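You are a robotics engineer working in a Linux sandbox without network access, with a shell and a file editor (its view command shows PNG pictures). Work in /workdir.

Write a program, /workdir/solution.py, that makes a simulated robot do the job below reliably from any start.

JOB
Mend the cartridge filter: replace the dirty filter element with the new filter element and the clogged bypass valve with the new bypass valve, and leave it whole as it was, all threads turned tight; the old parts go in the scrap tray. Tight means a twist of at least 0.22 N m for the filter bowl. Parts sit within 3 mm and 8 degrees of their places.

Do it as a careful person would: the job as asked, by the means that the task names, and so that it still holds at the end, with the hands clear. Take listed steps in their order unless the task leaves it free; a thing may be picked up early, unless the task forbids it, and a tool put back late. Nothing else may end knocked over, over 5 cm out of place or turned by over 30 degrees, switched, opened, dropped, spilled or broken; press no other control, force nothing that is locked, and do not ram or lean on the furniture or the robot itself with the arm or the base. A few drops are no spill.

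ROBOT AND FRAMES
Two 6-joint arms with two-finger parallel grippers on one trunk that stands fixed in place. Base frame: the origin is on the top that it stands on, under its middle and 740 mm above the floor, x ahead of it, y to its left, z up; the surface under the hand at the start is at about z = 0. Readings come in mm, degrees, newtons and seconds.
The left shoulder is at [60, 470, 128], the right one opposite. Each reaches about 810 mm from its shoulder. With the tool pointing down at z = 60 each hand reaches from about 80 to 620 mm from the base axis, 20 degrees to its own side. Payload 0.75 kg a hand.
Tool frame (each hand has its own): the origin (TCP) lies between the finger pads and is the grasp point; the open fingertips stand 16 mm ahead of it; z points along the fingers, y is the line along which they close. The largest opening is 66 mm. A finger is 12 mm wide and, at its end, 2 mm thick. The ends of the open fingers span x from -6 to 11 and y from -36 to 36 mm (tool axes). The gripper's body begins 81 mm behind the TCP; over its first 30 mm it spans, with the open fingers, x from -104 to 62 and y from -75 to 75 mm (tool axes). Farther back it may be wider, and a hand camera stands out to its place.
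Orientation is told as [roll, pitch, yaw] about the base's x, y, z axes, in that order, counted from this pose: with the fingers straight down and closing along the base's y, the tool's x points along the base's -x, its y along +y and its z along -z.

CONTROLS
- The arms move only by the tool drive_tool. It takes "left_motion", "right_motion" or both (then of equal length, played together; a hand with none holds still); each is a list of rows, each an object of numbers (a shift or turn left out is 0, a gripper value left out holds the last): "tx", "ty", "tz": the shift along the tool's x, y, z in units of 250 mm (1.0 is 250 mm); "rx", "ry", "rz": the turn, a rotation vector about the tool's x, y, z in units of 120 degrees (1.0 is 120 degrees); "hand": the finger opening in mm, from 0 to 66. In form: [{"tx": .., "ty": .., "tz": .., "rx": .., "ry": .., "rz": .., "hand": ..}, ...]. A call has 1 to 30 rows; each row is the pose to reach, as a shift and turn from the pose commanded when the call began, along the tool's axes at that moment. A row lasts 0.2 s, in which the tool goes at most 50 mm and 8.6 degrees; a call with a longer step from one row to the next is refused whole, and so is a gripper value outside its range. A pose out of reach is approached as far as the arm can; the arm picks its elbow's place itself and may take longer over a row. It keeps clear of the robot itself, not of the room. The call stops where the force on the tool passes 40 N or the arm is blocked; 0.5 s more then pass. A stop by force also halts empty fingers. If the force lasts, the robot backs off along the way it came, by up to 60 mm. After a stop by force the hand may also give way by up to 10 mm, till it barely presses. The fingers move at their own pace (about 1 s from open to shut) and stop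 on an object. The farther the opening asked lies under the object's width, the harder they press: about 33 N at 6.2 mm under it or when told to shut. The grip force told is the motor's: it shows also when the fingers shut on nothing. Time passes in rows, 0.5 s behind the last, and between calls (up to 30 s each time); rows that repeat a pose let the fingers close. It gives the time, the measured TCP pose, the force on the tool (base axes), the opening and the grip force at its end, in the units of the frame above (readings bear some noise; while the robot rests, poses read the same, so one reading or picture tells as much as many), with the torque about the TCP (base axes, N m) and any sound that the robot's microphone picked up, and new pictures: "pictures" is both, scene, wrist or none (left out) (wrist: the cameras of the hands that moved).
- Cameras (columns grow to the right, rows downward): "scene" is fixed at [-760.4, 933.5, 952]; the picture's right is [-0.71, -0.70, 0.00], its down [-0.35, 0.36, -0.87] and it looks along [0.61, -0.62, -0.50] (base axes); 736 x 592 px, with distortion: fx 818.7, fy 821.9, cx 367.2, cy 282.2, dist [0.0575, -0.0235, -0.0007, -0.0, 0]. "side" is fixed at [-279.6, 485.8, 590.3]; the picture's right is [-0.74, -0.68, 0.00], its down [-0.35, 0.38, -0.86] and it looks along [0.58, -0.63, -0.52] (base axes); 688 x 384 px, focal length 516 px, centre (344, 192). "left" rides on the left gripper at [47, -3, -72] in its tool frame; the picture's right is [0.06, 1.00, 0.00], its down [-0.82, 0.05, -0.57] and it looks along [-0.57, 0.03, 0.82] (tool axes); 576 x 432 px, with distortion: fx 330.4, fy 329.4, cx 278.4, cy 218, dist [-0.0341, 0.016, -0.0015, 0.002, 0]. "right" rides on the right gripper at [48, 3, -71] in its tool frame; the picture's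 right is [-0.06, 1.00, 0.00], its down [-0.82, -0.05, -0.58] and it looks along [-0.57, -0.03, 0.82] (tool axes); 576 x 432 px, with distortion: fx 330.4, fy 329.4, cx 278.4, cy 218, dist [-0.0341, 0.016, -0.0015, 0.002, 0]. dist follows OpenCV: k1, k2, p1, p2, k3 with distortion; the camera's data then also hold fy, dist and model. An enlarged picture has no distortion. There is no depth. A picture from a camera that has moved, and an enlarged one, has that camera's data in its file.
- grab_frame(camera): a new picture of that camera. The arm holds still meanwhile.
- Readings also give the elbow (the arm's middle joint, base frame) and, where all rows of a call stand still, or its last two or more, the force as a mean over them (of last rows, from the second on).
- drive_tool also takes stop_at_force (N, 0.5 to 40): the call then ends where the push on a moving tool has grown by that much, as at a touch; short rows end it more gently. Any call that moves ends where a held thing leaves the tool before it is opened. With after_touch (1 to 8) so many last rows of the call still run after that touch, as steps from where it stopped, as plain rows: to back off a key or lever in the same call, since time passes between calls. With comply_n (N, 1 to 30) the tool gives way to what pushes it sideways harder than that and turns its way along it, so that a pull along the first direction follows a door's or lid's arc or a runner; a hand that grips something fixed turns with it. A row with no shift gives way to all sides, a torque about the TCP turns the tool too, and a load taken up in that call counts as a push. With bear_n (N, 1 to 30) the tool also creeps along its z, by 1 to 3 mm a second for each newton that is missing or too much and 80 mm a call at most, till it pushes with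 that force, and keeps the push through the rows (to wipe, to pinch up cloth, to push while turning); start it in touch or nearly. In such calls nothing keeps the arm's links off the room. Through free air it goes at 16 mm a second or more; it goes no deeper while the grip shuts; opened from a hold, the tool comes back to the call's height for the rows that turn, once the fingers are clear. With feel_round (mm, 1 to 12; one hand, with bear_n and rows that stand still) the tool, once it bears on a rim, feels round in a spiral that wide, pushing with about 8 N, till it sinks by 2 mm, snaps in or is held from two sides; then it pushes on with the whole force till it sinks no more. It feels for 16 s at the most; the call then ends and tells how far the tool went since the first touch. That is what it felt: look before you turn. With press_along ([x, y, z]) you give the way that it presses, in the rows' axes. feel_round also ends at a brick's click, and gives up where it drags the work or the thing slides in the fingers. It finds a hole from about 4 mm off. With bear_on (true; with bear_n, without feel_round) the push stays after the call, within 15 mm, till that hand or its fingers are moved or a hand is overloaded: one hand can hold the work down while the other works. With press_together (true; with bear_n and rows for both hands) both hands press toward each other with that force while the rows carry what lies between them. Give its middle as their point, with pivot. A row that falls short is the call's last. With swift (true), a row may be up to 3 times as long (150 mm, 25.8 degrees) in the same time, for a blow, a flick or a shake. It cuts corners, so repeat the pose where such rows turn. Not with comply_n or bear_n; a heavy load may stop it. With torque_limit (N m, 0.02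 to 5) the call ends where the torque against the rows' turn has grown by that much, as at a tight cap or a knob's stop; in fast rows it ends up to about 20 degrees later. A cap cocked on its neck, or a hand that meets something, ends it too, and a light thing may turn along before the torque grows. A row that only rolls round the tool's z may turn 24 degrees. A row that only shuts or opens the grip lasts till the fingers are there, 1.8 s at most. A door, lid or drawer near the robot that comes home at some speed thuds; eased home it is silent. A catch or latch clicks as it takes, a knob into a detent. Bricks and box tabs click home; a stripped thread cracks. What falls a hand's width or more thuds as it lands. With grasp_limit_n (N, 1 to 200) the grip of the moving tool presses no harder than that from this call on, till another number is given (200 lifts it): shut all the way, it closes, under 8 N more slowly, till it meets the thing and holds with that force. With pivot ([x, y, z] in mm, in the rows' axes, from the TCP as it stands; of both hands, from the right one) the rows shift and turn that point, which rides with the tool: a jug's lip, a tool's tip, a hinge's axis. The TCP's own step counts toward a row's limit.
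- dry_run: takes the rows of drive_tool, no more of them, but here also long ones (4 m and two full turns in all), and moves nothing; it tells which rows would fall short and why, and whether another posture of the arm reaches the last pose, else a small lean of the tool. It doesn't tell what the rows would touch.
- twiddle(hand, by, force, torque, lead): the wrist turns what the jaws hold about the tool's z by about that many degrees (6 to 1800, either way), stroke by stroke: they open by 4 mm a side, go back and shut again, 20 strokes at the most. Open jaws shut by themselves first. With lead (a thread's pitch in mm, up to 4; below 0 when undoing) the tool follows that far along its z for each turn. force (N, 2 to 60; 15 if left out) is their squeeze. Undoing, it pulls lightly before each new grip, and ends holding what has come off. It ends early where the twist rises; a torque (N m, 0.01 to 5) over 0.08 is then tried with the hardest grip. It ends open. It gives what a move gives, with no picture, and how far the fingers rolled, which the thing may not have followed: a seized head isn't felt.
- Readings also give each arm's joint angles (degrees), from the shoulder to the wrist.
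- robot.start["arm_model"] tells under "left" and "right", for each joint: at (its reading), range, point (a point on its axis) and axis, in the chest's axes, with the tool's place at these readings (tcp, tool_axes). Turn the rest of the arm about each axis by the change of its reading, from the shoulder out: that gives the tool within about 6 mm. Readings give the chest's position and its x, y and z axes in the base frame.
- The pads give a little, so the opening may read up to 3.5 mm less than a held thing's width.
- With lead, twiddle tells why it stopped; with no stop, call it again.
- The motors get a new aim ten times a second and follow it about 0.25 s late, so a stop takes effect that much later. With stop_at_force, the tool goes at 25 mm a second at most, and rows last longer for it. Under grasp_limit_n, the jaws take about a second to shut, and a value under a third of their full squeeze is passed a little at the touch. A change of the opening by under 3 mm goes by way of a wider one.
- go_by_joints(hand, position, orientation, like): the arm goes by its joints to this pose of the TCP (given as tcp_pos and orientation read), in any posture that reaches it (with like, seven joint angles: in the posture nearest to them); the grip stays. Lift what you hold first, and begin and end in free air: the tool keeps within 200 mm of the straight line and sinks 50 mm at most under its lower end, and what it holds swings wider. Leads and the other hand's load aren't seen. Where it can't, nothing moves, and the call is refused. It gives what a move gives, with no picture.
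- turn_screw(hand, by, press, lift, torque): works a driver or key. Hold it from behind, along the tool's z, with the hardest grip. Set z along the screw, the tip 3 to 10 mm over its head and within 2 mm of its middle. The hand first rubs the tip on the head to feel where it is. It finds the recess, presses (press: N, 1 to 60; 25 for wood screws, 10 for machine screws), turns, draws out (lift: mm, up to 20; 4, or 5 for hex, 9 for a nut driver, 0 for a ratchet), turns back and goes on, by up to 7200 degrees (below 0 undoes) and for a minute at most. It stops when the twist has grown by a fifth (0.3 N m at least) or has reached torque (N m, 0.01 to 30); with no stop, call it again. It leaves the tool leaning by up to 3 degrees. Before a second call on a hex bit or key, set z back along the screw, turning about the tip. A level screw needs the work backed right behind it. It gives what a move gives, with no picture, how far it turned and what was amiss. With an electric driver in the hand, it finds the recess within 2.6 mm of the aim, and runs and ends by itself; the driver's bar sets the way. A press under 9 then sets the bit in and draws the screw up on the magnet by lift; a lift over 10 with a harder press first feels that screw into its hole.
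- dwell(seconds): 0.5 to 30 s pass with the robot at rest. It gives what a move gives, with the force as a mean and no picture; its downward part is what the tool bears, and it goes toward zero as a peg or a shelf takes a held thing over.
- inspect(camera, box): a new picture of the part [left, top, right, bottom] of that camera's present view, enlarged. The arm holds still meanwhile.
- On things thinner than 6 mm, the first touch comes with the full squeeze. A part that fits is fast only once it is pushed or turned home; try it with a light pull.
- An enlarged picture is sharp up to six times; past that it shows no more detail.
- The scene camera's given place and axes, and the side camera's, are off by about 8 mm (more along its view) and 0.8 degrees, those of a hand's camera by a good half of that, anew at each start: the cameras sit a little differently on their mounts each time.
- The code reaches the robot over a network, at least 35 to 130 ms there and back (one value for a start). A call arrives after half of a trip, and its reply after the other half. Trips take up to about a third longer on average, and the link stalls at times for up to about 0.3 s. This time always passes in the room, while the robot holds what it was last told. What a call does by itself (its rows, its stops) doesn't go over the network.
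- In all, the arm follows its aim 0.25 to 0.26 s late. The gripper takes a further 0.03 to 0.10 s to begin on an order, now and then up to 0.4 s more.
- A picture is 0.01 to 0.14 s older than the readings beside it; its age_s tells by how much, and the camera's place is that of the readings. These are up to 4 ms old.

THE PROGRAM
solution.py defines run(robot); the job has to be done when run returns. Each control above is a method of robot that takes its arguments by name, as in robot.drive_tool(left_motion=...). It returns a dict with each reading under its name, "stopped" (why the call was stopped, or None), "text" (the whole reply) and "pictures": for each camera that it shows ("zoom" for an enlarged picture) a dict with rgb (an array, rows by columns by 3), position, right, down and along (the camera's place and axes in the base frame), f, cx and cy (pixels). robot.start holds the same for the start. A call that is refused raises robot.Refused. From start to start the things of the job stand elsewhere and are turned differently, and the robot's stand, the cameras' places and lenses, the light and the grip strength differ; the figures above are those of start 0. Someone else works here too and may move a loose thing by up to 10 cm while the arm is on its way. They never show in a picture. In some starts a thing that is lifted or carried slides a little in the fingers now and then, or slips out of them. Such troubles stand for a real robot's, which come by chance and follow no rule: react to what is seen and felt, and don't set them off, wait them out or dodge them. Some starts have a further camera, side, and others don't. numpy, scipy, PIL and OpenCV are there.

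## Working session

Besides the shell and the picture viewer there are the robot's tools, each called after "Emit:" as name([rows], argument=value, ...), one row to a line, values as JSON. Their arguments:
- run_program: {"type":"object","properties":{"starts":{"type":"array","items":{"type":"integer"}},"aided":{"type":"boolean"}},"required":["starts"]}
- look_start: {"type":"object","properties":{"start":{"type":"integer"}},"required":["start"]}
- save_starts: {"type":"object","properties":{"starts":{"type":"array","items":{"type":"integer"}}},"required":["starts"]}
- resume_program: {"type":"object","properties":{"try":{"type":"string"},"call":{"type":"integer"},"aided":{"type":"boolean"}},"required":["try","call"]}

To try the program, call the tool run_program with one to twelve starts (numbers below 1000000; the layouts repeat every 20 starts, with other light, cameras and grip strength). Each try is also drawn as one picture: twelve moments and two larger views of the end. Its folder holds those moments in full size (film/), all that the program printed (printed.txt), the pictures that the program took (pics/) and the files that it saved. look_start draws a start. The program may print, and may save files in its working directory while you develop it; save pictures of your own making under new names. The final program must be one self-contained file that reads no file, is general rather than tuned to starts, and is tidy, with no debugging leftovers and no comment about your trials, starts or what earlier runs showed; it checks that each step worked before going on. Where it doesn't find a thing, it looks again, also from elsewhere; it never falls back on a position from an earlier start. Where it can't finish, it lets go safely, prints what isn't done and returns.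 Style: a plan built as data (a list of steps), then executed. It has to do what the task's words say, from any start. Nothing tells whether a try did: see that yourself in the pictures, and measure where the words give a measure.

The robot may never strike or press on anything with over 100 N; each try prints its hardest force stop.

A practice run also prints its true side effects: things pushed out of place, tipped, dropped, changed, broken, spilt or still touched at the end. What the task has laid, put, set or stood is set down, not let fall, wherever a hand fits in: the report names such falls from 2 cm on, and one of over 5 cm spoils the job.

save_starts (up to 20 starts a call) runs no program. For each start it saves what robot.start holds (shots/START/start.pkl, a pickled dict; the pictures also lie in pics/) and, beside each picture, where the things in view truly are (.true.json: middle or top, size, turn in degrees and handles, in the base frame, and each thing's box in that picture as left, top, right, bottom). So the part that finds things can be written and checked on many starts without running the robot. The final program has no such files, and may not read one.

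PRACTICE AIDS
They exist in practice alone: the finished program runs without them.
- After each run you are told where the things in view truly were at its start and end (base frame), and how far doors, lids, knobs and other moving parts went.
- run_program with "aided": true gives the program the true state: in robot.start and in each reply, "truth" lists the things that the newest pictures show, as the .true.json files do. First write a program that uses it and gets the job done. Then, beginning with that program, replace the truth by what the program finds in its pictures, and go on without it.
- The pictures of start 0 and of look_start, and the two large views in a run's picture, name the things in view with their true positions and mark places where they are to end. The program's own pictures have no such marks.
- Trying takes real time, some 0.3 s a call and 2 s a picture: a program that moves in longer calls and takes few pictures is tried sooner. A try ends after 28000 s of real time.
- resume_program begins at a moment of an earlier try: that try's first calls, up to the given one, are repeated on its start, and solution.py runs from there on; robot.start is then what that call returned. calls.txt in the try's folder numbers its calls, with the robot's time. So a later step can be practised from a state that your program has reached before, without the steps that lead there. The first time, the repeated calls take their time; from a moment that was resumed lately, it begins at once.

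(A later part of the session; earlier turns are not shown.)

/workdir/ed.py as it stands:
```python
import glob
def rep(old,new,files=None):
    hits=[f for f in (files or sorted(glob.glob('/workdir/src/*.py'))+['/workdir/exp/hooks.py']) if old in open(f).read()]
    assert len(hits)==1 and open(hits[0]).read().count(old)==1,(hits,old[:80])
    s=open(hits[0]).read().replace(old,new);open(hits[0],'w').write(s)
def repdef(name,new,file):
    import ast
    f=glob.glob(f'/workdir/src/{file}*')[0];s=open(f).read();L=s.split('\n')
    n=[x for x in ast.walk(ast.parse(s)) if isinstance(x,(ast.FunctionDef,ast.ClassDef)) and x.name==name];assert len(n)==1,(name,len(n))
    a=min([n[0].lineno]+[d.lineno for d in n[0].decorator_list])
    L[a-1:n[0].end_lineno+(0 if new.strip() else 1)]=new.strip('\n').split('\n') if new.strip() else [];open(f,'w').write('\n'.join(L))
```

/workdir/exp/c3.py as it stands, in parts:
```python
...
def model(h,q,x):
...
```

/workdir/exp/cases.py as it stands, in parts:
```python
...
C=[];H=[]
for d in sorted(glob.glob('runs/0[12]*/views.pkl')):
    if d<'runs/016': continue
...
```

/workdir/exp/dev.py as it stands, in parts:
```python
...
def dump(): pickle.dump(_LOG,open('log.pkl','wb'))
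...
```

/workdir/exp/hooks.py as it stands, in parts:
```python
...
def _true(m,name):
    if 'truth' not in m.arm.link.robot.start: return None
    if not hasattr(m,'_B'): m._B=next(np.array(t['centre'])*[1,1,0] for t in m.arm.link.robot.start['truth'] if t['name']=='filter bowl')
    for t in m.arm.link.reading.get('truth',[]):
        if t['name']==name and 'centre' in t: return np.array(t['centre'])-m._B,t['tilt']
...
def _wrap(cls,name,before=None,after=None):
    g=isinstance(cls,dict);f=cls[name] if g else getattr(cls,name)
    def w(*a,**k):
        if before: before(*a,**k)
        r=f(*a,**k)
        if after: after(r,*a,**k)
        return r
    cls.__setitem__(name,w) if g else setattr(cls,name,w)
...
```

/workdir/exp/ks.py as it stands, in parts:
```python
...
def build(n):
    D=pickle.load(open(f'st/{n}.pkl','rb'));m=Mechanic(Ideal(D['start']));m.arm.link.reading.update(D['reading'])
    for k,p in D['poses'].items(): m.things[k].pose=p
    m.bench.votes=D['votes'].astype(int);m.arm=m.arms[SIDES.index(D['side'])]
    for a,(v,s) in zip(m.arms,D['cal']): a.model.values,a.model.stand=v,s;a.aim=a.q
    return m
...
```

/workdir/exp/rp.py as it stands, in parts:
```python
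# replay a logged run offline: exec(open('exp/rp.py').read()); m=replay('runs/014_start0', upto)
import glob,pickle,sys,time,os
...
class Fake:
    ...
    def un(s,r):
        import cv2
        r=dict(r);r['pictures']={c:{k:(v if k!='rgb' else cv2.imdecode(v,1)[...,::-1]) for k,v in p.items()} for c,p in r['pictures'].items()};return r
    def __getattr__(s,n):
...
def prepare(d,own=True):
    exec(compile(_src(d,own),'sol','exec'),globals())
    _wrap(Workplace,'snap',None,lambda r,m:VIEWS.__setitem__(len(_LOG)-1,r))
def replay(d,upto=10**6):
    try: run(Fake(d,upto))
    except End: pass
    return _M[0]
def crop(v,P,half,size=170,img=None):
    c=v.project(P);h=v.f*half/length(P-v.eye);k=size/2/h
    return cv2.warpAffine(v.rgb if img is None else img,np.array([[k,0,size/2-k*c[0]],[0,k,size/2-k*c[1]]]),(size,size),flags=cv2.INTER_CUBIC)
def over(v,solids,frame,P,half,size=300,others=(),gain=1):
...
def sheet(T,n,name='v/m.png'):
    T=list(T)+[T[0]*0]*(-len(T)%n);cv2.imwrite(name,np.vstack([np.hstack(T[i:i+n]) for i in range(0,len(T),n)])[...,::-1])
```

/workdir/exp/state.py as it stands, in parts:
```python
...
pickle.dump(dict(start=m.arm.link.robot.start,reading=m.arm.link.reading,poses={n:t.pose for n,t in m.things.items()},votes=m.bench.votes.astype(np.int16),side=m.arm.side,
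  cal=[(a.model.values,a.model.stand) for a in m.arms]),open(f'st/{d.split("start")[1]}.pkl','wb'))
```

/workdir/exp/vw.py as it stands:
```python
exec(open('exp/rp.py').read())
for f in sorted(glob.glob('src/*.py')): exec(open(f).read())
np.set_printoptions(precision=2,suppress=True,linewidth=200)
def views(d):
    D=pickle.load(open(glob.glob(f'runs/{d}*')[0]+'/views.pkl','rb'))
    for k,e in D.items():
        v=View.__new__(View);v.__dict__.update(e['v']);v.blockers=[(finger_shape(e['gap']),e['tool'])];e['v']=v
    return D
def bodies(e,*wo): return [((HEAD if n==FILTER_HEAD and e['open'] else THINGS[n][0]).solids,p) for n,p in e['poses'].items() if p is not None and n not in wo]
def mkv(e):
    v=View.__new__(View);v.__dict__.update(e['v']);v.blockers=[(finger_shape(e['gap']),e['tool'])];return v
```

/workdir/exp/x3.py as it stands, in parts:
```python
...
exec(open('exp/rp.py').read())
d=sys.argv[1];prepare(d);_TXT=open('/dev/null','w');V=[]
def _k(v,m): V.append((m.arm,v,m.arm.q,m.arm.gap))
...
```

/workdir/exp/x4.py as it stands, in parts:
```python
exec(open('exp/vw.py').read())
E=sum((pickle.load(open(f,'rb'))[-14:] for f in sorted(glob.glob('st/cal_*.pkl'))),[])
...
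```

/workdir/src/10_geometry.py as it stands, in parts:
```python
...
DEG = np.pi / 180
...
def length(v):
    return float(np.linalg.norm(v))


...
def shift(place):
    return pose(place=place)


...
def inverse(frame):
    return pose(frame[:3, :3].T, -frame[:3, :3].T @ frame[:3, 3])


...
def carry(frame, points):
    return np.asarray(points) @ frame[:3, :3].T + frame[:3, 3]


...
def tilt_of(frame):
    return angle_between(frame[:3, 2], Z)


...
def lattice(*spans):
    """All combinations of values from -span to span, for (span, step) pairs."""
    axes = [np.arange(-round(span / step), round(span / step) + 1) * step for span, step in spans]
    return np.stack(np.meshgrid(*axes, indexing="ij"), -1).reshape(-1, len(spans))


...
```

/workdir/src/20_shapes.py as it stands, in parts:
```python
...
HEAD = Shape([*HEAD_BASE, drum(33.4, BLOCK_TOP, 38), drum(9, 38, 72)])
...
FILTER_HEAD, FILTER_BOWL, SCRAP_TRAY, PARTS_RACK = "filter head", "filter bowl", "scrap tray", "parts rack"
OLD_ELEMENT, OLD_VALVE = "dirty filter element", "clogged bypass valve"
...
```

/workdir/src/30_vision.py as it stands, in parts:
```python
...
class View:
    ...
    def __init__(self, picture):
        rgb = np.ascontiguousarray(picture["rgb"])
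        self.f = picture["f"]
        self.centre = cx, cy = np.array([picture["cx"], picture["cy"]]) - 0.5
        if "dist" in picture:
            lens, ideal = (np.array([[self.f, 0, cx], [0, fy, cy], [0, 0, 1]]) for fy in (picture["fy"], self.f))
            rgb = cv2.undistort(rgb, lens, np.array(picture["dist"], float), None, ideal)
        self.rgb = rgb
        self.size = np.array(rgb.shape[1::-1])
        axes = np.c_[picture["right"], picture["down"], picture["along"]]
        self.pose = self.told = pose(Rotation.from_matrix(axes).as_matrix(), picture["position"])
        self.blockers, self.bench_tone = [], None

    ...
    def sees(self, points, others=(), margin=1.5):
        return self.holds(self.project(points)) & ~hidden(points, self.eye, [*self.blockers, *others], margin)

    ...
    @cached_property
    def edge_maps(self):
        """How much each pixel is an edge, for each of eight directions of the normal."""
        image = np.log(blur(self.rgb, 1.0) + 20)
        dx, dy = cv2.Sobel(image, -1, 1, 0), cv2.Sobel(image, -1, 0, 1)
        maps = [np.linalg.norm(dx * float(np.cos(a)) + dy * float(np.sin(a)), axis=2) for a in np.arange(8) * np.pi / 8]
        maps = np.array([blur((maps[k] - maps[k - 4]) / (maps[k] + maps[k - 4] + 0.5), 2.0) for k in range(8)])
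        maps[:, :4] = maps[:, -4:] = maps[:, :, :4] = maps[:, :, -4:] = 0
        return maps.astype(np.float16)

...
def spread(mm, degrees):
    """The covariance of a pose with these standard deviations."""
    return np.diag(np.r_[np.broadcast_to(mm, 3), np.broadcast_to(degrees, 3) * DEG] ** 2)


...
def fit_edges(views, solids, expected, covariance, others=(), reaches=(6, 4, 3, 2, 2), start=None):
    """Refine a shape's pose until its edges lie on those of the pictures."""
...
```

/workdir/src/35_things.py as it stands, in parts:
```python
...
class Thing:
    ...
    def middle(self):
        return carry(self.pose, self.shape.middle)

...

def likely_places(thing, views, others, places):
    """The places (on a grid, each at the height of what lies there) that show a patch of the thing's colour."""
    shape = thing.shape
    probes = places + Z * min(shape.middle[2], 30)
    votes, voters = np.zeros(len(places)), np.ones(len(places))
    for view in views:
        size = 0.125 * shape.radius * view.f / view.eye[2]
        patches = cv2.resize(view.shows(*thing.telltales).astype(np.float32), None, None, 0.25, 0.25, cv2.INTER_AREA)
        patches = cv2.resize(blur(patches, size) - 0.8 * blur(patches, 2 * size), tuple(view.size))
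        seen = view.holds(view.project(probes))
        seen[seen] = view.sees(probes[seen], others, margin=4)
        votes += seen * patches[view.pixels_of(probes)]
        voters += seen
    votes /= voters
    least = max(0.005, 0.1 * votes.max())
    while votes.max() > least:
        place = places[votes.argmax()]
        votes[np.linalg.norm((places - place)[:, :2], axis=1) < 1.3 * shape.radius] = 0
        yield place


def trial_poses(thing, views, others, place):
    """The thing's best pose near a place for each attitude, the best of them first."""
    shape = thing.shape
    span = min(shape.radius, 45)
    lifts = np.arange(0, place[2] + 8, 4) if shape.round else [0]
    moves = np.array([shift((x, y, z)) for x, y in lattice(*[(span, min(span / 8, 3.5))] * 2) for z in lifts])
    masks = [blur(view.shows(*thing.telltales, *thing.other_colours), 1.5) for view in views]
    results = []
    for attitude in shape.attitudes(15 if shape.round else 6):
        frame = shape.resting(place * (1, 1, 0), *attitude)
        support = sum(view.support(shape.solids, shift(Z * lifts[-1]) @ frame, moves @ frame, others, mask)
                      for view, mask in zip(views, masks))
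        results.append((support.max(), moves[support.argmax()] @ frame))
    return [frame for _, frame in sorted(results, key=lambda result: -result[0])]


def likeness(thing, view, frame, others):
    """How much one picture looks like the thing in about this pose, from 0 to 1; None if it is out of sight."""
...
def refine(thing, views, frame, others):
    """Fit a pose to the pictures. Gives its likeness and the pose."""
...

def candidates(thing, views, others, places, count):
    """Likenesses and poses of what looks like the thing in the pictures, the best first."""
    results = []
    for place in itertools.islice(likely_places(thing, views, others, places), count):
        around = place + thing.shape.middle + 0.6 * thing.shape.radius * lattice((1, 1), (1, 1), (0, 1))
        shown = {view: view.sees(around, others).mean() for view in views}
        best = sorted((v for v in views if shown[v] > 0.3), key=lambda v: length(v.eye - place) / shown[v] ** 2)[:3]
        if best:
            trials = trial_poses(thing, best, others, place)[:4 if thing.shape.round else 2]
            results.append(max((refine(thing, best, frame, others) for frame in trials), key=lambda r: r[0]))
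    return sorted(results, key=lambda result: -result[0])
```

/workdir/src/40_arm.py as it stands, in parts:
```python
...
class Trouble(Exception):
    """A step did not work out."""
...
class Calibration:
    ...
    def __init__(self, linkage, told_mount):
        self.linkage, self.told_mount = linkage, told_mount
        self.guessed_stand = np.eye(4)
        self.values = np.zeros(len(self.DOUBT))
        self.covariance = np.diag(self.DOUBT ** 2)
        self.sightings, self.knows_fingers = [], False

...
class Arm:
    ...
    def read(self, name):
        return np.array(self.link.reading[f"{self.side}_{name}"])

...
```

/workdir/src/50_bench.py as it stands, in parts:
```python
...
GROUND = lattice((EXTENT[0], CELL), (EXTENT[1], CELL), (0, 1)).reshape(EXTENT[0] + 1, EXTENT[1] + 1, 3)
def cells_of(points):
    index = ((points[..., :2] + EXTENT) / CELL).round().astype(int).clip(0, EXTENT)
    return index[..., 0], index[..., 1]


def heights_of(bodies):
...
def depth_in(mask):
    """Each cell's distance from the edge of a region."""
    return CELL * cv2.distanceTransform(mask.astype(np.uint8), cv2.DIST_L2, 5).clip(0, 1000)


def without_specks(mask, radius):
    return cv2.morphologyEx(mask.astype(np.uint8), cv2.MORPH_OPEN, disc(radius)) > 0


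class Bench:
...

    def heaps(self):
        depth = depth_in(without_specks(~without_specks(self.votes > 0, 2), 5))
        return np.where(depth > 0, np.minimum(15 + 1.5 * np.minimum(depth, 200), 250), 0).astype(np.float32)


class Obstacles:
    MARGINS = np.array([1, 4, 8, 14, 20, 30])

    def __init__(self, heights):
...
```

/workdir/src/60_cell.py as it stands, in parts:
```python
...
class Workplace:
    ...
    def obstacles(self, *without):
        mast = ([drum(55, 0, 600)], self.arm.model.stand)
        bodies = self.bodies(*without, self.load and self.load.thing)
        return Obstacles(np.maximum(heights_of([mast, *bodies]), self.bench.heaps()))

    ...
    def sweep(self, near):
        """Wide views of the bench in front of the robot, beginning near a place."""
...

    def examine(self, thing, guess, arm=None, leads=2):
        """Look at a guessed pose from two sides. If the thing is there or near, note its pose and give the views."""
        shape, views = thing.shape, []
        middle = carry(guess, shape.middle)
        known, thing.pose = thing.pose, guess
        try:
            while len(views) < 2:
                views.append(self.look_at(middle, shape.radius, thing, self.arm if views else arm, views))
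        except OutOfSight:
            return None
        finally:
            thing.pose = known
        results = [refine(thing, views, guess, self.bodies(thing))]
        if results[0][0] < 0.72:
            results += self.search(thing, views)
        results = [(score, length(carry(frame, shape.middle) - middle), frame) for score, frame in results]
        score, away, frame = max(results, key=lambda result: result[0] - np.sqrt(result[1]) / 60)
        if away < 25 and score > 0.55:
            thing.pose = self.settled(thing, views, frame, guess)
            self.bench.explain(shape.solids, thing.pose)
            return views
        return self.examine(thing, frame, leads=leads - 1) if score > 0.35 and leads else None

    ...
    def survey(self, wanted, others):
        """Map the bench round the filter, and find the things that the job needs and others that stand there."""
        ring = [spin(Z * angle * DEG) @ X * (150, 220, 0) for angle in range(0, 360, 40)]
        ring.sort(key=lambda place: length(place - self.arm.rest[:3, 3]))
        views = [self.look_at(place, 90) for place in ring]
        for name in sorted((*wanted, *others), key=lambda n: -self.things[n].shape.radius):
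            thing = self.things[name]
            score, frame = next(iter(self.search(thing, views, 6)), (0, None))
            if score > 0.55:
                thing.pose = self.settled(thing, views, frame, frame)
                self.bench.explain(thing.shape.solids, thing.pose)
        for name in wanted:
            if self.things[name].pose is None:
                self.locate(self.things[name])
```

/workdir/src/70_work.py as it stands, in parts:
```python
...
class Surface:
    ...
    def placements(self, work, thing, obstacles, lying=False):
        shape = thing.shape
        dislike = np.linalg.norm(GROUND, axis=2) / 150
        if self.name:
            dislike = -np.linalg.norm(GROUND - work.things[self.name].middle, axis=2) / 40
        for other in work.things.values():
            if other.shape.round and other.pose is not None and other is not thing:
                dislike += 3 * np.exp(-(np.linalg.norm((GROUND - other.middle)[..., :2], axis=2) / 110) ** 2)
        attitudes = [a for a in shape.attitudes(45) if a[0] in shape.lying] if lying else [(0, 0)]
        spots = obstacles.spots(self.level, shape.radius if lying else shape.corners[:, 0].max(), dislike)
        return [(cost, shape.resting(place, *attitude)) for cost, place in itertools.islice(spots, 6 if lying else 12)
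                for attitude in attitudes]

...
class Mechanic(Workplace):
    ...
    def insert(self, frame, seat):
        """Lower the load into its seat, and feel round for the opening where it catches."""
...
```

View /workdir/runs/022_start129/film.png

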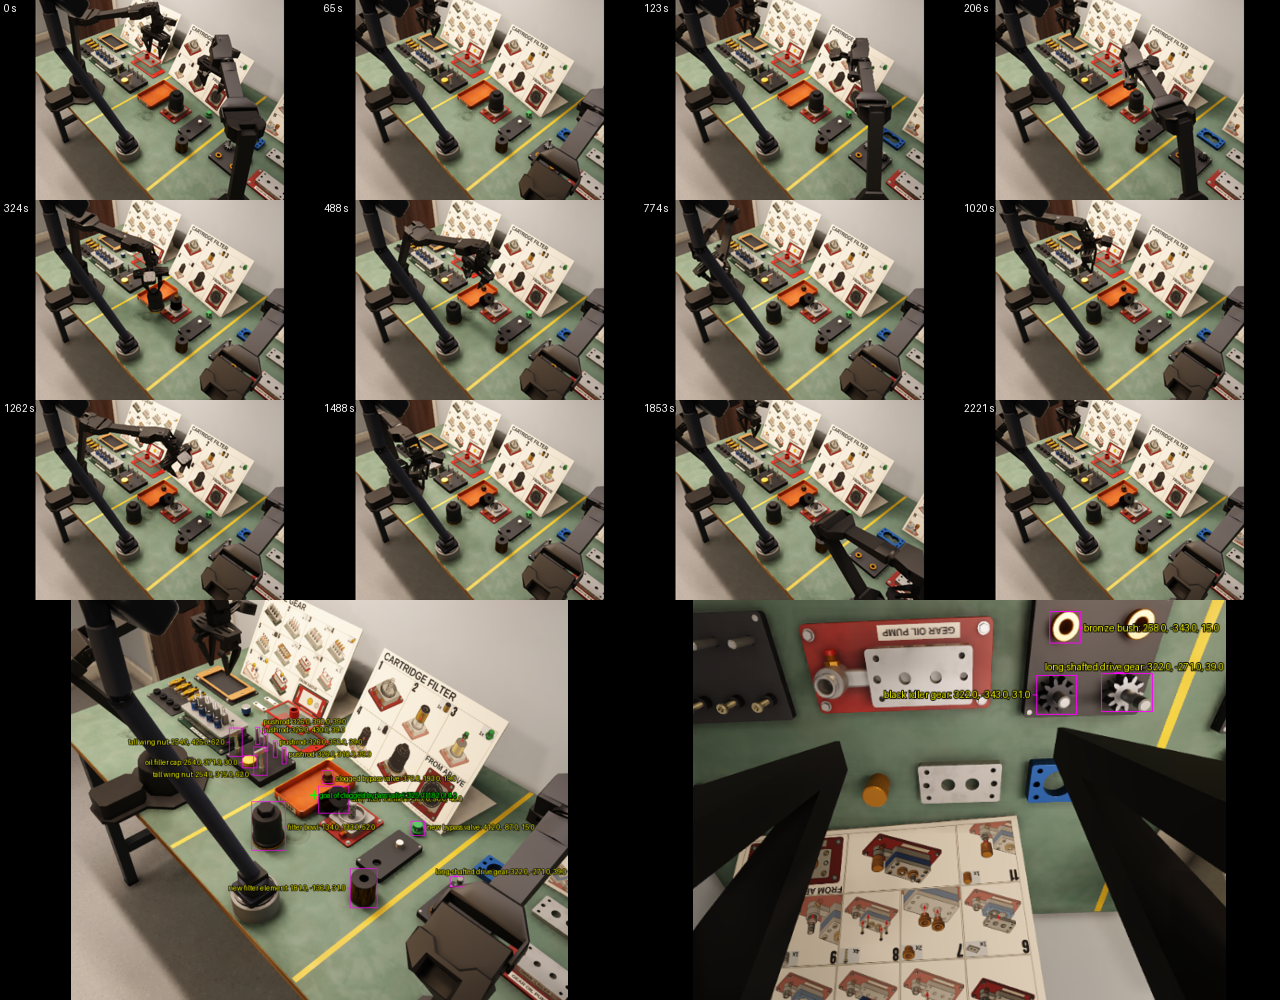

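View /workdir/runs/022_start129/map.png

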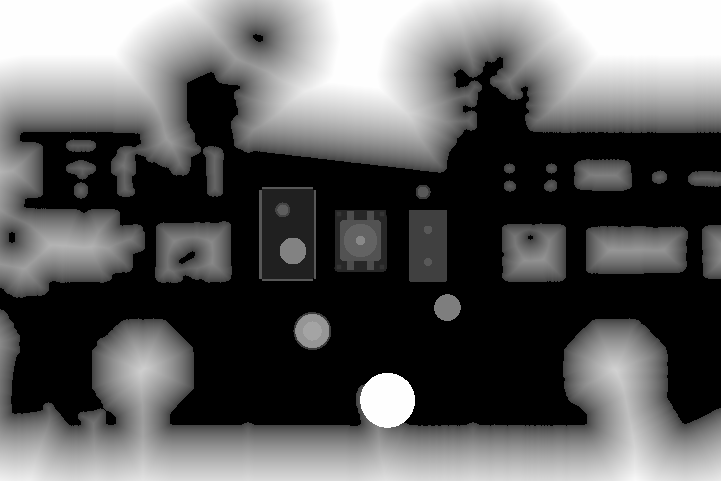

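```bash
cd /workdir && export OMP_NUM_THREADS=1 && cat > /tmp/e.py <<'EOF'
import sys; sys.path.insert(0,'/workdir')
from ed import *
repdef('heaps','''
    def heaps(self):
        """Their likely heights: the wider, the higher. Gaps in what stands at the back count as filled."""
        covered = without_specks(~without_specks(self.votes > 0, 2), 5)
        backdrop = np.logical_and.accumulate(covered[::-1])[::-1].astype(np.uint8)
        depth = depth_in(covered | cv2.morphologyEx(backdrop, cv2.MORPH_CLOSE, np.ones((1, 141))))
        return np.where(depth > 0, np.minimum(15 + 1.5 * depth, 250), 0).astype(np.float32)
''','50')
EOF
python3 /tmp/e.py; cat > exp/x5.py <<'EOF'
exec(open('exp/rp.py').read())
d=sys.argv[1];prepare(d);_TXT=open('/dev/null','w');OUT={}
def _keep(v,m):
    OUT[len(_LOG)-1]=dict(v={k:x for k,x in v.__dict__.items() if k not in('blockers','edge_maps','tones')},tool=v.blockers[0][1],gap=m.arm.gap,T={n:_true(m,n) for n in m.things},side=m.arm.side,
      poses={n:t.pose for n,t in m.things.items()},open=m.things[FILTER_HEAD].shape is HEAD)
_wrap(Workplace,'snap',None,_keep)
m=replay(d,int(sys.argv[2]));pickle.dump(OUT,open(d+'/views.pkl','wb'))
pickle.dump(dict(start=m.arm.link.robot.start,reading={k:v for k,v in m.arm.link.reading.items() if k!='pictures'},poses={n:t.pose for n,t in m.things.items()},votes=m.bench.votes.astype(np.int16),side=m.arm.side,cal=[(a.model.values,getattr(a.model,'guessed_stand',a.model.stand)) for a in m.arms]),open(f'st/{d.split("start")[1]}.pkl','wb'))
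EOF
sed -i 's/a.model.values,a.model.stand=v,s/a.model.values,a.model.guessed_stand=v,s/' exp/ks.py
(python3 exp/x5.py runs/022_start129 340 & python3 exp/x5.py runs/022_start127 252; wait); grep -a -A14 "FORCED" runs/022_start127/dbg.txt | cut -c1-170;  grep -a -A8 "FORCED" runs/022_start129/dbg.txt | cut -c1-170; grep -a -B3 -m1 "no hand" runs/022_start127/dbg.txt | cut -c1-170
```

```text
[166] FORCED DROP clogged bypass valve at [ 47.5  91.3 157.7]
[166] TROUBLE the held thing left the tool (forced) ['attempt', 'bring', 'set_down', '_hv', 'hover', 'travel', 'go']
[170] examine scrap tray left True [0.87] best 0.87 [  9.9 143.4  14.7] tilt 0 ERR [-0.1 -1.6 -0.3] truetilt 0
[174]   search clogged bypass valve ['0.24 [50. 80. 14.] 64', '0.21 [403. 198.  15.] 59']
[174] examine clogged bypass valve left False [0.0] best 0.24 [ 53.1 125.1  18.9] tilt 0 ERR [ 8.1 53.1  4.9] truetilt 104
[176]   search clogged bypass valve ['0.32 [283. -83.  19.] 83', '0.18 [223. -11.  19.] 83']
[178]   search clogged bypass valve ['0.08 [266. -27.  18.] 85', '0.01 [ 274. -173.   21.] 60']
[180]   search clogged bypass valve ['0.20 [ 245. -198.   16.] 105', '0.16 [240. -35.  16.] 62']
[182]   search clogged bypass valve ['0.15 [252. -61.  16.] 81', '0.14 [250. -59.  18.] 82']
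[184]   search clogged bypass valve ['0.21 [356.  39.  15.] 61', '0.12 [301.  63.  19.] 82']
[186]   search clogged bypass valve ['0.11 [354.  63.  15.] 83', '0.09 [291.  58.  15.] 82']
[188]   search clogged bypass valve ['0.28 [ 94. 194.  19.] 104', '0.13 [-170.  380.   19.] 63']
[190]   search clogged bypass valve ['0.10 [-218.  342.   15.] 177', '0.09 [-221.  341.   18.] 62']
[192]   search clogged bypass valve ['0.34 [-80. 100.  31.] 180', '0.23 [-307.  -68.   20.] 104']
[194]   search clogged bypass valve ['0.39 [293.  65.  15.] 83', '0.24 [241. 104.  17.] 63']
[199] FORCED DROP dirty filter element at [-10.1 101.6 157.1]
[199] TROUBLE the held thing left the tool (forced) ['attempt', 'bring', 'set_down', '_hv', 'hover', 'travel', 'go']
[203] examine scrap tray left True [0.81] best 0.81 [ 12.1 145.9  14.8] tilt 0 ERR [ 2.1  1.9 -0.2] truetilt 0
[207]   search dirty filter element ['0.32 [-55. 268.  28.] 83', '0.28 [-4. 68. 26.] 88']
[207] examine dirty filter element left False [0.0] best 0.32 [-21.  135.2  35. ] tilt 0 ERR [-13.   77.2 -11. ] truetilt 40
[209]   search dirty filter element ['0.39 [-1. 59. 35.] 91', '0.33 [265.  38.  36.] 3']
[211]   search dirty filter element ['0.89 [179. -89.  30.] 94', '0.53 [-6. 62. 28.] 89']
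[216]   search dirty filter element ['0.58 [  34. -124.   32.] 92', '0.36 [201.  39.  23.] 89']
[221]   search dirty filter element ['0.44 [   6. -309.   26.] 92', '0.42 [200. -94.  28.] 92']
[246]   search clogged bypass valve ['0.85 [45. 73. 15.] 104', '0.24 [-59.  94.  21.] 84']
[251] examine clogged bypass valve left True [0.72] best 0.72 [44.8 72.8 14.7] tilt 103 ERR [-0.2  0.8  0.7] truetilt 104
[251] examine clogged bypass valve left True [0.72] best 0.72 [44.8 72.8 14.7] tilt 103 ERR [-0.2  0.8  0.7] truetilt 104
[251] TROUBLE no hand can take the clogged bypass valve from where it is to where it has to go ['run', 'run', 'attempt', 'bring', 'next_leg']
```

```bash
cd /workdir && export OMP_NUM_THREADS=1 && cat > exp/x6.py <<'EOF'
exec(open('exp/vw.py').read())
T=[]
for d,P,a in(('022_start127',np.array([45,72,14.]),166),('022_start129',np.array([-8,58,46.]),199)):
    D=views(d)
    for k in [k for k in D if k>a][:12]:
        im=crop(D[k]['v'],P,70,200);im=(255*(im/255.)**.7).astype(np.uint8);cv2.putText(im,str(k),(3,14),0,.5,(255,255,0),1);T.append(im)
sheet(T,6)
EOF
python3 exp/x6.py
```

```text
(no output)
```

View /workdir/v/m.png

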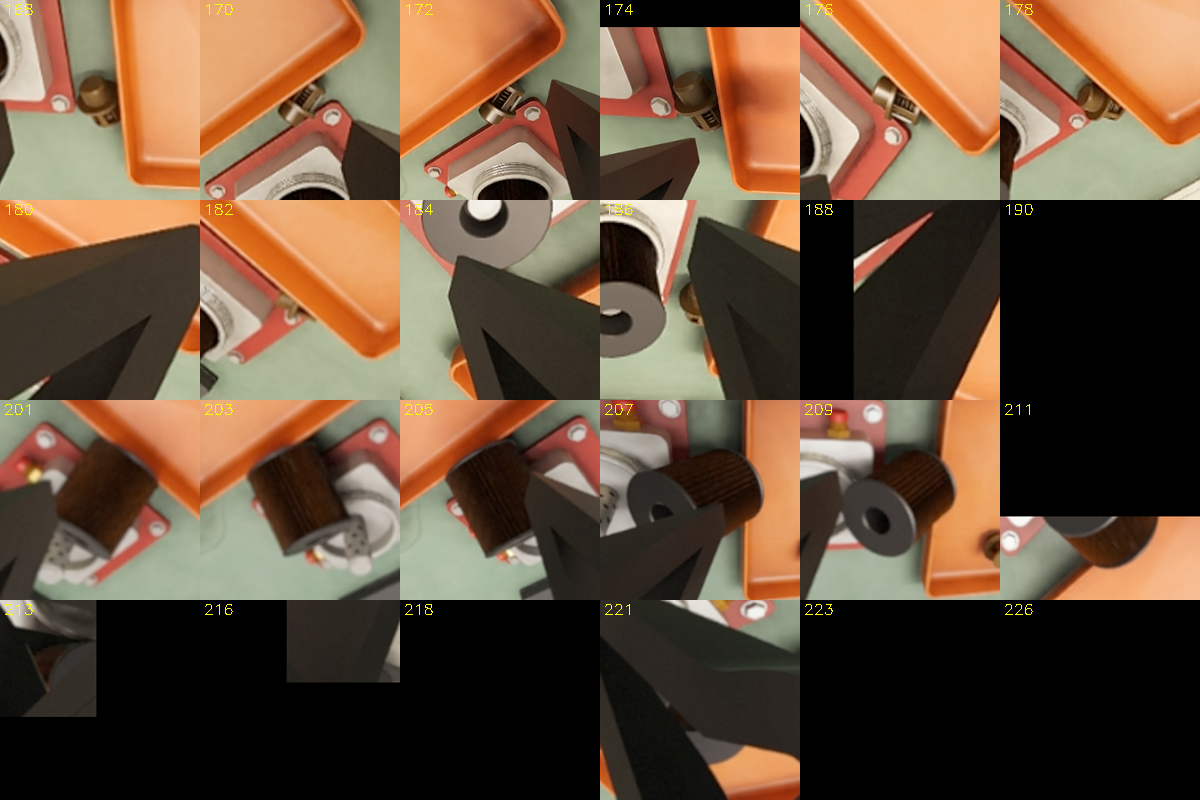

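```bash
cd /workdir && export OMP_NUM_THREADS=1 && cat > /tmp/e.py <<'EOF'
import sys; sys.path.insert(0,'/workdir')
from ed import *
repdef('attitudes','''
    def attitudes(self, step, propped=False):
        """The tilts and headings at which it may rest on a flat surface, or else propped against something."""
        tilts = {*self.rests, np.mean(self.lying or [0])}
        if propped and self.round:
            tilts |= {*range(15, 90 if self.reversible else 180, 15)}
        spans = {tilt: 360 if tilt % 180 else 1 if self.round else 180 for tilt in sorted(tilts)}
        return [(tilt, heading) for tilt, span in spans.items() for heading in np.arange(0, span, step) - 90
                if not (self.reversible and tilt == 90 and heading >= 90)]
''','20')
rep("def trial_poses(thing, views, others, place):","def trial_poses(thing, views, others, place, propped):")
rep("lifts = np.arange(0, place[2] + 8, 4) if","lifts = np.arange(0, place[2] + (20 if propped else 8), 4) if")
rep("shape.attitudes(15 if shape.round else 6):","shape.attitudes(15 if shape.round else 6, propped):")
rep("def candidates(thing, views, others, places, count):","def candidates(thing, views, others, places, propped):")
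rep("likely_places(thing, views, others, places), count):","likely_places(thing, views, others, places), 5):")
rep("trial_poses(thing, best, others, place)[:4","trial_poses(thing, best, others, place, propped)[:4")
rep("self.search(thing, views, 6)","self.search(thing, views)")
repdef('search','''
    def search(self, thing, views, propped=False):
        """Likenesses and poses of what may be the thing: on the open bench, and in nothing but the filter."""
        others = self.bodies(thing)
        heights = heights_of(others)
        is_open = carry(inverse(self.arm.model.stand), GROUND)[..., 0] > -20
        if self.things[FILTER_HEAD].pose is not None:
            is_open &= self.bench.heaps() < 60 + 2 * thing.shape.radius
        places = (GROUND + heights[..., None] * Z)[::3, ::3][is_open[::3, ::3]]
        found = candidates(thing, views, others, places, propped)
        middles = [carry(frame, thing.shape.middle) for _, frame in found]
        return [result for result, middle in zip(found, middles)
                if middle[2] > heights[cells_of(middle)] or length(middle[:2]) < 25 - thing.shape.radius / 3]
''','60')
EOF
python3 /tmp/e.py; cat > exp/x7.py <<'EOF'
exec(open('exp/vw.py').read());exec(open('exp/ks.py').read())
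T=[]
for n,name,sets in((127,OLD_VALVE,([172,174],[176],[178],[172,174,176],[172,174,176,178,180])),(129,OLD_ELEMENT,([205,207],[209],[205,207,209]))):
    D=views(f'022_start{n}');m=build(n);m.things[FILTER_HEAD].shape=HEAD;th=m.things[name]
    for S in sets:
        V=[D[k]['v'] for k in S]
        for pr in(0,1):
            t=time.time();r=m.search(th,V,pr);print(S,pr,[f'{s:.2f} {carry(f,th.shape.middle).round()} {tilt_of(f)/DEG:.0f}' for s,f in r[:4]],round(time.time()-t))
cv2.imwrite('v/m.png',np.sqrt(m.obstacles().heights.clip(0,250)*260).astype(np.uint8)[::-1,::-1])
EOF
python3 exp/x7.py
```

```text
[172, 174] 0 ['0.84 [45. 73. 15.] 102', '0.42 [ 22. 261.  15.] 63', '0.24 [50. 80. 14.] 64', '0.17 [ 71. 100.  21.] 59'] 11
[172, 174] 1 ['0.84 [45. 73. 15.] 102', '0.45 [ 18. 251.  31.] 151', '0.28 [49. 81. 17.] 122', '0.27 [ 91. 107.  30.] 162'] 57
[176] 0 ['0.32 [ 213. -158.   18.] 103', '0.25 [ 245. -201.   19.] 82', '0.24 [ 239. -186.   20.] 83', '0.16 [223. -13.  14.] 179'] 3
[176] 1 ['0.26 [ 224. -170.   23.] 30', '0.25 [ 221. -160.   30.] 61', '0.20 [ 243. -205.   18.] 83', '0.17 [222. -10.  15.] 32'] 13
[178] 0 ['0.59 [43. 74. 19.] 60', '0.45 [-76. 109.  39.] 61', '0.27 [-87. 179.  18.] 103', '0.26 [-70. 105.  23.] 104'] 7
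[178] 1 ['0.50 [30. 85. 28.] 61', '0.45 [-54.  88.  38.] 58', '0.45 [-76. 109.  39.] 61', '0.37 [-72. 190.  19.] 2'] 28
[172, 174, 176] 0 ['0.31 [51. 76. 12.] 62', '0.24 [ 239. -186.   20.] 83', '0.22 [228. -14.  19.] 82', '0.21 [ 93. 103.  22.] 62'] 6
[172, 174, 176] 1 ['0.29 [49. 81. 17.] 121', '0.26 [ 224. -170.   23.] 30', '0.22 [221. -10.  18.] 30', '0.20 [ 91. 103.  23.] 56'] 35
[172, 174, 176, 178, 180] 0 ['0.84 [45. 73. 15.] 102', '0.24 [50. 80. 14.] 63', '0.22 [-18.  83.  23.] 59', '0.18 [ 230. -171.   19.] 103'] 9
[172, 174, 176, 178, 180] 1 ['0.32 [51. 83. 14.] 75', '0.26 [39. 78. 15.] 61', '0.25 [ 218. -153.   23.] 30', '0.24 [-10.  79.  17.] 59'] 46
[205, 207] 0 ['0.32 [-55. 268.  28.] 83', '0.28 [-4. 68. 26.] 88', '0.11 [-57. 281.  33.] 88', '0.02 [-367. -514.   35.] 1'] 3
[205, 207] 1 ['0.37 [-5. 57. 41.] 45', '0.22 [-31. 325.  38.] 32', '0.11 [-57. 281.  33.] 88', '0.03 [-353. -489.   37.] 15'] 24
[209] 0 ['0.39 [-1. 59. 35.] 91', '0.34 [264.  39.  37.] 3', '0.16 [-56. 287.  27.] 90', '0.15 [-56. 287.  26.] 89'] 2
[209] 1 ['0.61 [-5. 60. 42.] 41', '0.45 [240.  38.  51.] 28', '0.40 [-30. 371.  58.] 30', '0.35 [-29. 279.  41.] 48'] 17
[205, 207, 209] 0 ['0.27 [ 1. 63. 33.] 92', '0.19 [-56. 288.  25.] 86', '0.17 [-57. 281.  33.] 89', '0.02 [-367. -514.   35.] 1'] 5
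[205, 207, 209] 1 ['0.58 [-8. 59. 46.] 41', '0.21 [-28. 273.  48.] 48', '0.17 [-57. 281.  33.] 89', '0.03 [-353. -489.   37.] 15'] 35
```

View /workdir/v/m.png

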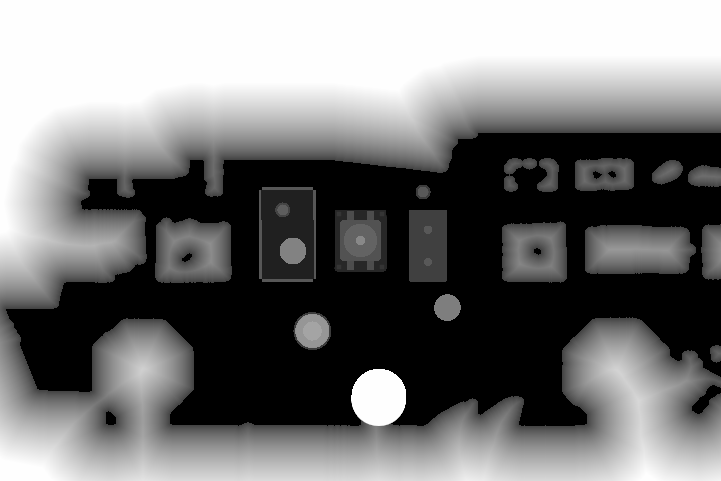

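```bash
cd /workdir && export OMP_NUM_THREADS=1; for s in 121 123 128 130; do echo == $s; awk '/FORCED/{p=1} p&&/FORCED|examine|leg|search|TROUBLE the new/{print} /leg/{p=0}' runs/022_start$s/dbg.txt | grep -v "scrap tray" | sed 's/  */ /g; s/ filter//; s/ bypass//' | cut -c1-140 | uniq | head -12; done; cat > exp/x8.py <<'EOF'
exec(open('exp/vw.py').read());exec(open('exp/ks.py').read())
T=[]
for n,name,S,pr in((127,OLD_VALVE,[172,174],0),(129,OLD_ELEMENT,[205,207,209],1)):
    D=views(f'022_start{n}');m=build(n);m.things[FILTER_HEAD].shape=HEAD;th=m.things[name];o=m.bodies(th)
    f=m.search(th,[D[k]['v'] for k in S],pr)[0][1]
    for k in range(S[0]-4,S[0]+7,2):
        v=D[k]['v'];fit=fit_edges([v],th.shape.solids,f,spread(.5,.3),o,(3,2));print(k,likeness(th,v,f,o),fit.matched,fit.count)
        T.append(over(v,th.shape.solids,f,carry(f,th.shape.middle),th.shape.radius*1.5,220,o,1.5))
sheet(T,6)
EOF
python3 exp/x8.py
```

```text
== 121
[233] FORCED DROP new element at [ 20.4 -13.7 154.3]
[237] search new element ['0.89 [115. -38. 27.] 92', '0.88 [114. -37. 29.] 91']
[241] examine new element left True [0.73] best 0.73 [114.2 -37.2 28.3] tilt 92 ERR [0.2 0.8 1.3] truetilt 90
[241] leg new element left -60 [103.2 -38.4 36.1] z[26.5 2.8] -> [ 193.7 -210.4 42.4] z[ 43. -24.8] Surface 0
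[318] FORCED DROP new valve at [ 1.8 -4.2 150.8]
[322] examine new valve left True [0.93] best 0.93 [ 0.2 0.5 91.9] tilt 0 ERR [ 0.2 0.5 -0.1] truetilt 0
[327] examine bowl left True [0.89] best 0.89 [-162.5 137.8 52. ] tilt 0 ERR [-0.5 -0.2 -0. ] truetilt 0
[327] leg bowl left 0 [-162.3 136.8 106.5] z[-0. 0.] -> [ 0.5 -0.9 140. ] z[0. 0.] Seat 33.5
== 123
[137] FORCED DROP bowl at [-164.3 77. 161.6]
[141] search bowl ['0.79 [-170. -17. 35.] 93', '0.27 [-71. 303. 42.] 90']
[145] search bowl ['0.71 [-170. -16. 36.] 94', '0.42 [ -40. -123. 35.] 94']
[145] examine bowl left True [0.7] best 0.71 [-170.4 -16.4 35.9] tilt 94 ERR [-0.4 0.6 -0.1] truetilt 94
[145] leg bowl right 60 [-174.2 -68.4 39.9] z[-19.8 34.7] -> [-177.9 82.8 103.6] z[-24.8 43. ] Surface 0
[263] FORCED DROP new element at [ -52.6 -168.6 120.7]
[267] search new element ['0.46 [ -65. -201. 31.] 1', '0.30 [ 122. -547. 33.] 87']
[272] examine new element right True [0.84] best 0.84 [ -65.5 -200.5 31. ] tilt 0 ERR [-0.5 -0.5 0. ] truetilt 0
[272] leg new element right -15 [ -66.1 -201.8 51.5] z[ 5.6 13.7] -> [-0.7 -1.2 77.5] z[ 7.4 12.8] Seat 26.0
== 128
[262] FORCED DROP new valve at [ 42.5 -58. 148.2]
[266] search new valve ['0.70 [135. -26. 12.] 60', '0.66 [135. -26. 14.] 57']
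[270] search new valve ['0.86 [134. -25. 16.] 58', '0.51 [136. -25. 13.] 82']
[270] examine new valve left True [0.38] best 0.86 [134.1 -25.2 15.5] tilt 58 ERR [0.1 0.8 0.5] truetilt 58
[270] leg new valve left 30 [124.4 -32.5 28.4] z[20.4 24.9] -> [ 4.6 2.7 108.8] z[-24.8 -14.3] Seat 77
[319] FORCED DROP bowl at [-71.2 -8. 233.9]
[323] search bowl ['0.50 [ -11. -122. 29.] 95', '0.12 [-335. -578. 44.] 90']
[327] search bowl ['0.26 [ -36. -133. 37.] 91', '0.13 [ 4. -301. 36.] 91']
[327] examine bowl left False [0.12] best 0.26 [-23.6 -3.1 140. ] tilt 0 ERR [330.4 -1.1 107. ] truetilt 90
[331] search bowl ['0.42 [-5. 95. 85.] 94', '0.10 [-297. -540. 39.] 96']
[333] search bowl ['0.71 [ -52. -103. 47.] 99', '0.07 [-178. -690. 41.] 89']
[337] search bowl ['0.27 [ -38. -140. 39.] 96', '0.08 [-286. -580. 42.] 94']
== 130
[162] FORCED DROP clogged valve at [ 26. 43.7 159. ]
[170] search clogged valve ['0.62 [-3. -0. 95.] 61', '0.25 [68. 96. 22.] 83']
[174] search clogged valve ['0.86 [ 0. 0. 91.] 0', '0.10 [-215. -442. 14.] 61']
[174] examine clogged valve left True [0.4] best 0.86 [-0.1 0.3 91.2] tilt 0 ERR [-0.1 0.3 -0.8] truetilt 0
[174] leg clogged valve left -15 [ -0.4 1.6 109.8] z[ 3.3 -14.5] -> [ 59.3 155.2 37.5] z[ 7.4 -12.8] Surface 4
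[253] FORCED DROP new element at [ -26.9 -159.4 118.5]
[257] search new element ['0.89 [ -39. -243. 28.] 92', '0.89 [ -39. -243. 28.] 92']
[261] examine new element right True [0.79] best 0.79 [ -39.1 -242.1 27.5] tilt 89 ERR [-0.1 -0.1 0.5] truetilt 90
[261] leg new element right -45 [ -38.9 -226.5 33. ] z[ -0.5 -40.9] -> [114.3 -72. 46.6] z[40.5 0. ] Surface 0
168 0.7674418604651163 0.7674418604651163 43
170 0.7272727272727273 0.7272727272727273 33
172 0.8947368421052632 0.8947368421052632 57
174 0.7859213250517598 0.8690476190476191 84
176 0.8235294117647058 0.8235294117647058 34
178 0.8717948717948718 0.8717948717948718 39
201 0.813953488372093 0.813953488372093 86
203 0.5780158360503027 0.6460176991150443 113
205 0.6791123019571296 0.7672413793103449 116
207 0.3984375 0.796875 128
209 0.6486957026376113 0.7552447552447552 143
211 0.8871745419479268 0.9180327868852459 61
```

View /workdir/v/m.png

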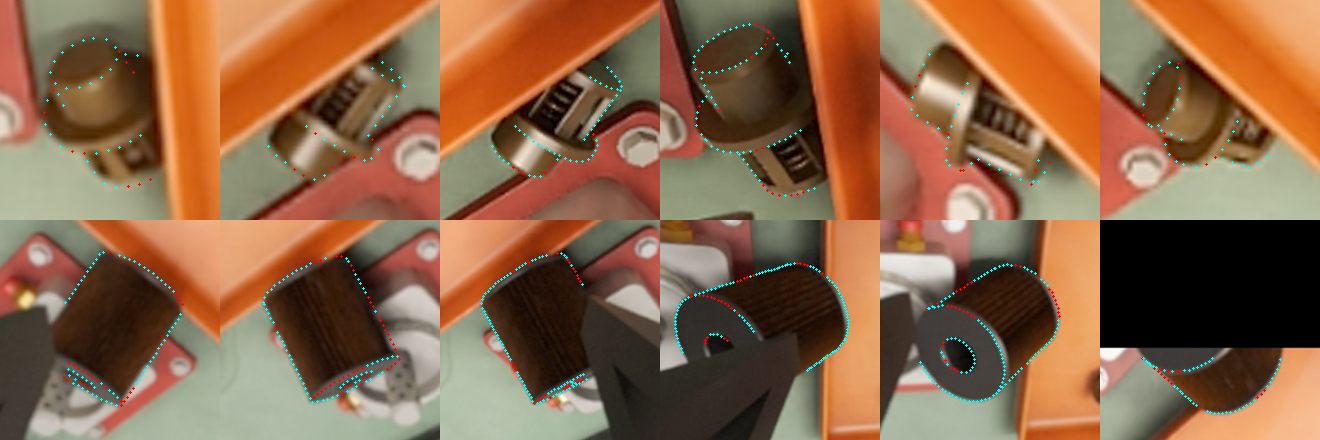

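```bash
cd /workdir && export OMP_NUM_THREADS=1 && grep -n "grip\[\|HEXAGON\|\.grips" src/*.py exp/hooks.py exp/ks.py | cut -c1-150; cat > /tmp/e.py <<'EOF'
import sys; sys.path.insert(0,'/workdir')
from ed import *
repdef('search','''
    def search(self, thing, views, propped=False):
        """Likenesses and poses of what may be the thing, the best first. It can be in nothing but the filter."""
        others = self.bodies(thing)
        heights = heights_of(others)
        odds = 1.0 * (carry(inverse(self.arm.model.stand), GROUND)[..., 0] > -20)
        if self.things[FILTER_HEAD].pose is not None:
            odds *= np.maximum(1 - self.bench.heaps() / (60 + 2 * thing.shape.radius), 0)
        if thing.pose is not None:
            odds /= 1 + (np.linalg.norm(GROUND - thing.middle, axis=2) / 200) ** 2
        places = likely_places(thing, views, others, (GROUND + heights[..., None] * Z)[::3, ::3], odds[::3, ::3])
        results = []
        for place in itertools.islice(places, 2 if propped else 5):
            score, frame = best_pose_near(thing, views, others, place, propped)
            middle = carry(frame, thing.shape.middle)
            if middle[2] > heights[cells_of(middle)] or length(middle[:2]) < 25 - thing.shape.radius / 3:
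                results.append((score, frame))
        return sorted(results, key=lambda result: -result[0])
''','60')
repdef('candidates','''
def best_pose_near(thing, views, others, place, propped):
    """Likeness and pose of what looks most like the thing near a place, in the pictures that show it best."""
    around = place + thing.shape.middle + 0.6 * thing.shape.radius * lattice((1, 1), (1, 1), (0, 1))
    shown = {view: view.sees(around, others).mean() for view in views}
    best = sorted((v for v in views if shown[v] > 0.3), key=lambda v: length(v.eye - place) / shown[v] ** 2)[:3]
    trials = trial_poses(thing, best, others, place, propped)[:8 if thing.shape.round else 2] if best else []
    return max((refine(thing, best, frame, others) for frame in trials), key=lambda r: r[0], default=(0, shift(place)))
''','35')
rep('''def likely_places(thing, views, others, places):
    """The places (on a grid, each at the height of what lies there) that show a patch of the thing's colour."""
    shape = thing.shape
''','''def likely_places(thing, views, others, places, odds):
    """Of places with given odds, those that show a patch of the thing's colour, the likeliest first."""
    shape, places, odds = thing.shape, places[odds > 0], odds[odds > 0]
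''')
rep('''    votes /= voters
    least = max(0.005, 0.1 * votes.max())''','''    votes *= odds / voters
    least = max(0.001, 0.1 * votes.max())''')
rep('''        if results[0][0] < 0.72:
            results += self.search(thing, views)
''','''        for good_enough, propped in ((0.72, False), (0.55, True)):
            if max(score for score, _ in results) < good_enough:
                results += self.search(thing, views, propped)
''')
repdef('locate','''
    def locate(self, thing):
        """Find a thing: where it was last, else anywhere on the bench. Gives two close views of it."""
        views = thing.pose is not None and self.examine(thing, thing.pose)
        if views:
            return views
        tried = []
        for view in self.sweep(np.zeros(3) if thing.pose is None else thing.middle):
            for score, frame in self.search(thing, [view])[:2]:
                middle = carry(frame, thing.shape.middle)
                if score > 0.35 + 0.15 * sum(length(middle - place) < 40 for place in tried):
                    tried.append(middle)
                    views = self.examine(thing, frame)
                    if views:
                        return views
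        raise Trouble(f"the {thing.name} is nowhere to be seen")
''','60')
rep("def examine(self, thing, guess, arm=None, leads=2):","def examine(self, thing, guess, leads=2):")
rep("self.arm if views else arm, views))","self.arm if views else None, views))")
EOF
python3 /tmp/e.py; python3 exp/x7.py
```

```text
src/20_shapes.py:45:    return min(OPEN, 1.55 * grip[2])
src/20_shapes.py:56:        self.grips = sorted({(sign * lean, pinch, width) for lean, pinch, width in grips for sign in (1, -1)})
src/20_shapes.py:80:HEXAGON = (0, 97.5, 36)
src/20_shapes.py:98:BOWL = Shape(bowl_solids(0), (0, 93), [HEXAGON, (30, 98, 36), (45, 98.5, 36), (60, 100, 36)])
src/70_work.py:73:        for grip, side in itertools.product([grip for grip in shape.grips if abs(grip[0]) <= steepest], sides):
src/70_work.py:124:        if thing.shape is BOWL and grip[0] == 0:
src/70_work.py:131:        if not -4 < arm.gap - grip[2] < 4.5:
src/70_work.py:189:        return self.arm.gap < self.load.grip[2] - 6
src/70_work.py:285:        return pose(plumb(self.arm.tool)[:3, :3], Z * (BLOCK_TOP + rise + grip_pose(HEXAGON)[2, 3]))
src/70_work.py:290:        arm.grip(opening_for(HEXAGON))
src/70_work.py:294:        self.pinch(self.things[FILTER_BOWL], HEXAGON)
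src/70_work.py:321:                    return self.note_load(bowl, HEXAGON, tool)
src/70_work.py:343:        self.let_go(opening_for(HEXAGON))
[172, 174] 0 ['0.84 [45. 73. 15.] 102', '0.31 [49. 79. 13.] 61', '0.29 [46. 77. 20.] 82', '0.17 [ 71. 100.  21.] 59'] 15
[172, 174] 1 ['0.84 [45. 73. 15.] 102', '0.28 [49. 81. 17.] 122'] 32
[176] 0 ['0.59 [52. 82. 14.] 61', '0.55 [ 5. 86. 22.] 64', '0.52 [81. 87. 23.] 64', '0.24 [-28.  85.  19.] 62'] 8
[176] 1 ['0.44 [55. 86. 26.] 133', '0.42 [74. 92. 31.] 62'] 17
[178] 0 ['0.84 [45. 72. 14.] 104', '0.83 [42. 74. 18.] 105', '0.30 [-38.  82.  21.] 63', '0.26 [-70. 105.  23.] 104'] 7
[178] 1 ['0.70 [39. 75. 20.] 46', '0.69 [42. 73. 16.] 49'] 15
[172, 174, 176] 0 ['0.84 [45. 73. 15.] 102', '0.62 [-4. 18. 47.] 61', '0.38 [46. 77. 20.] 82', '0.31 [44. 77. 19.] 84'] 22
[172, 174, 176] 1 ['0.32 [54. 81. 19.] 134', '0.21 [ 91. 103.  23.] 56'] 42
[172, 174, 176, 178, 180] 0 ['0.84 [45. 73. 15.] 102', '0.38 [46. 77. 20.] 82', '0.27 [40. 77. 15.] 60', '0.24 [-7. 86. 23.] 81'] 19
[172, 174, 176, 178, 180] 1 ['0.56 [46. 72. 14.] 101', '0.32 [54. 81. 19.] 134'] 37
[205, 207] 0 ['0.60 [-121.  132.   88.] 90', '0.28 [-14.  53.  30.] 88', '0.11 [-57. 281.  33.] 88', '0.09 [-19. 282.  32.] 89'] 10
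[205, 207] 1 ['0.42 [-9. 57. 43.] 49', '0.11 [-57. 281.  33.] 88'] 19
[209] 0 ['0.52 [-185.  390.   30.] 89', '0.39 [-1. 59. 34.] 92', '0.19 [-22. 286.  26.] 94', '0.15 [-56. 287.  27.] 91'] 4
[209] 1 ['0.64 [-5. 60. 42.] 38', '0.23 [-70. 259.  53.] 63'] 12
[205, 207, 209] 0 ['0.52 [-185.  390.   30.] 89', '0.28 [ 1. 63. 33.] 92', '0.22 [-63. 285.  29.] 94', '0.18 [-57. 286.  28.] 89'] 12
[205, 207, 209] 1 ['0.57 [-8. 59. 47.] 39', '0.16 [-42. 268.  43.] 60'] 28
```

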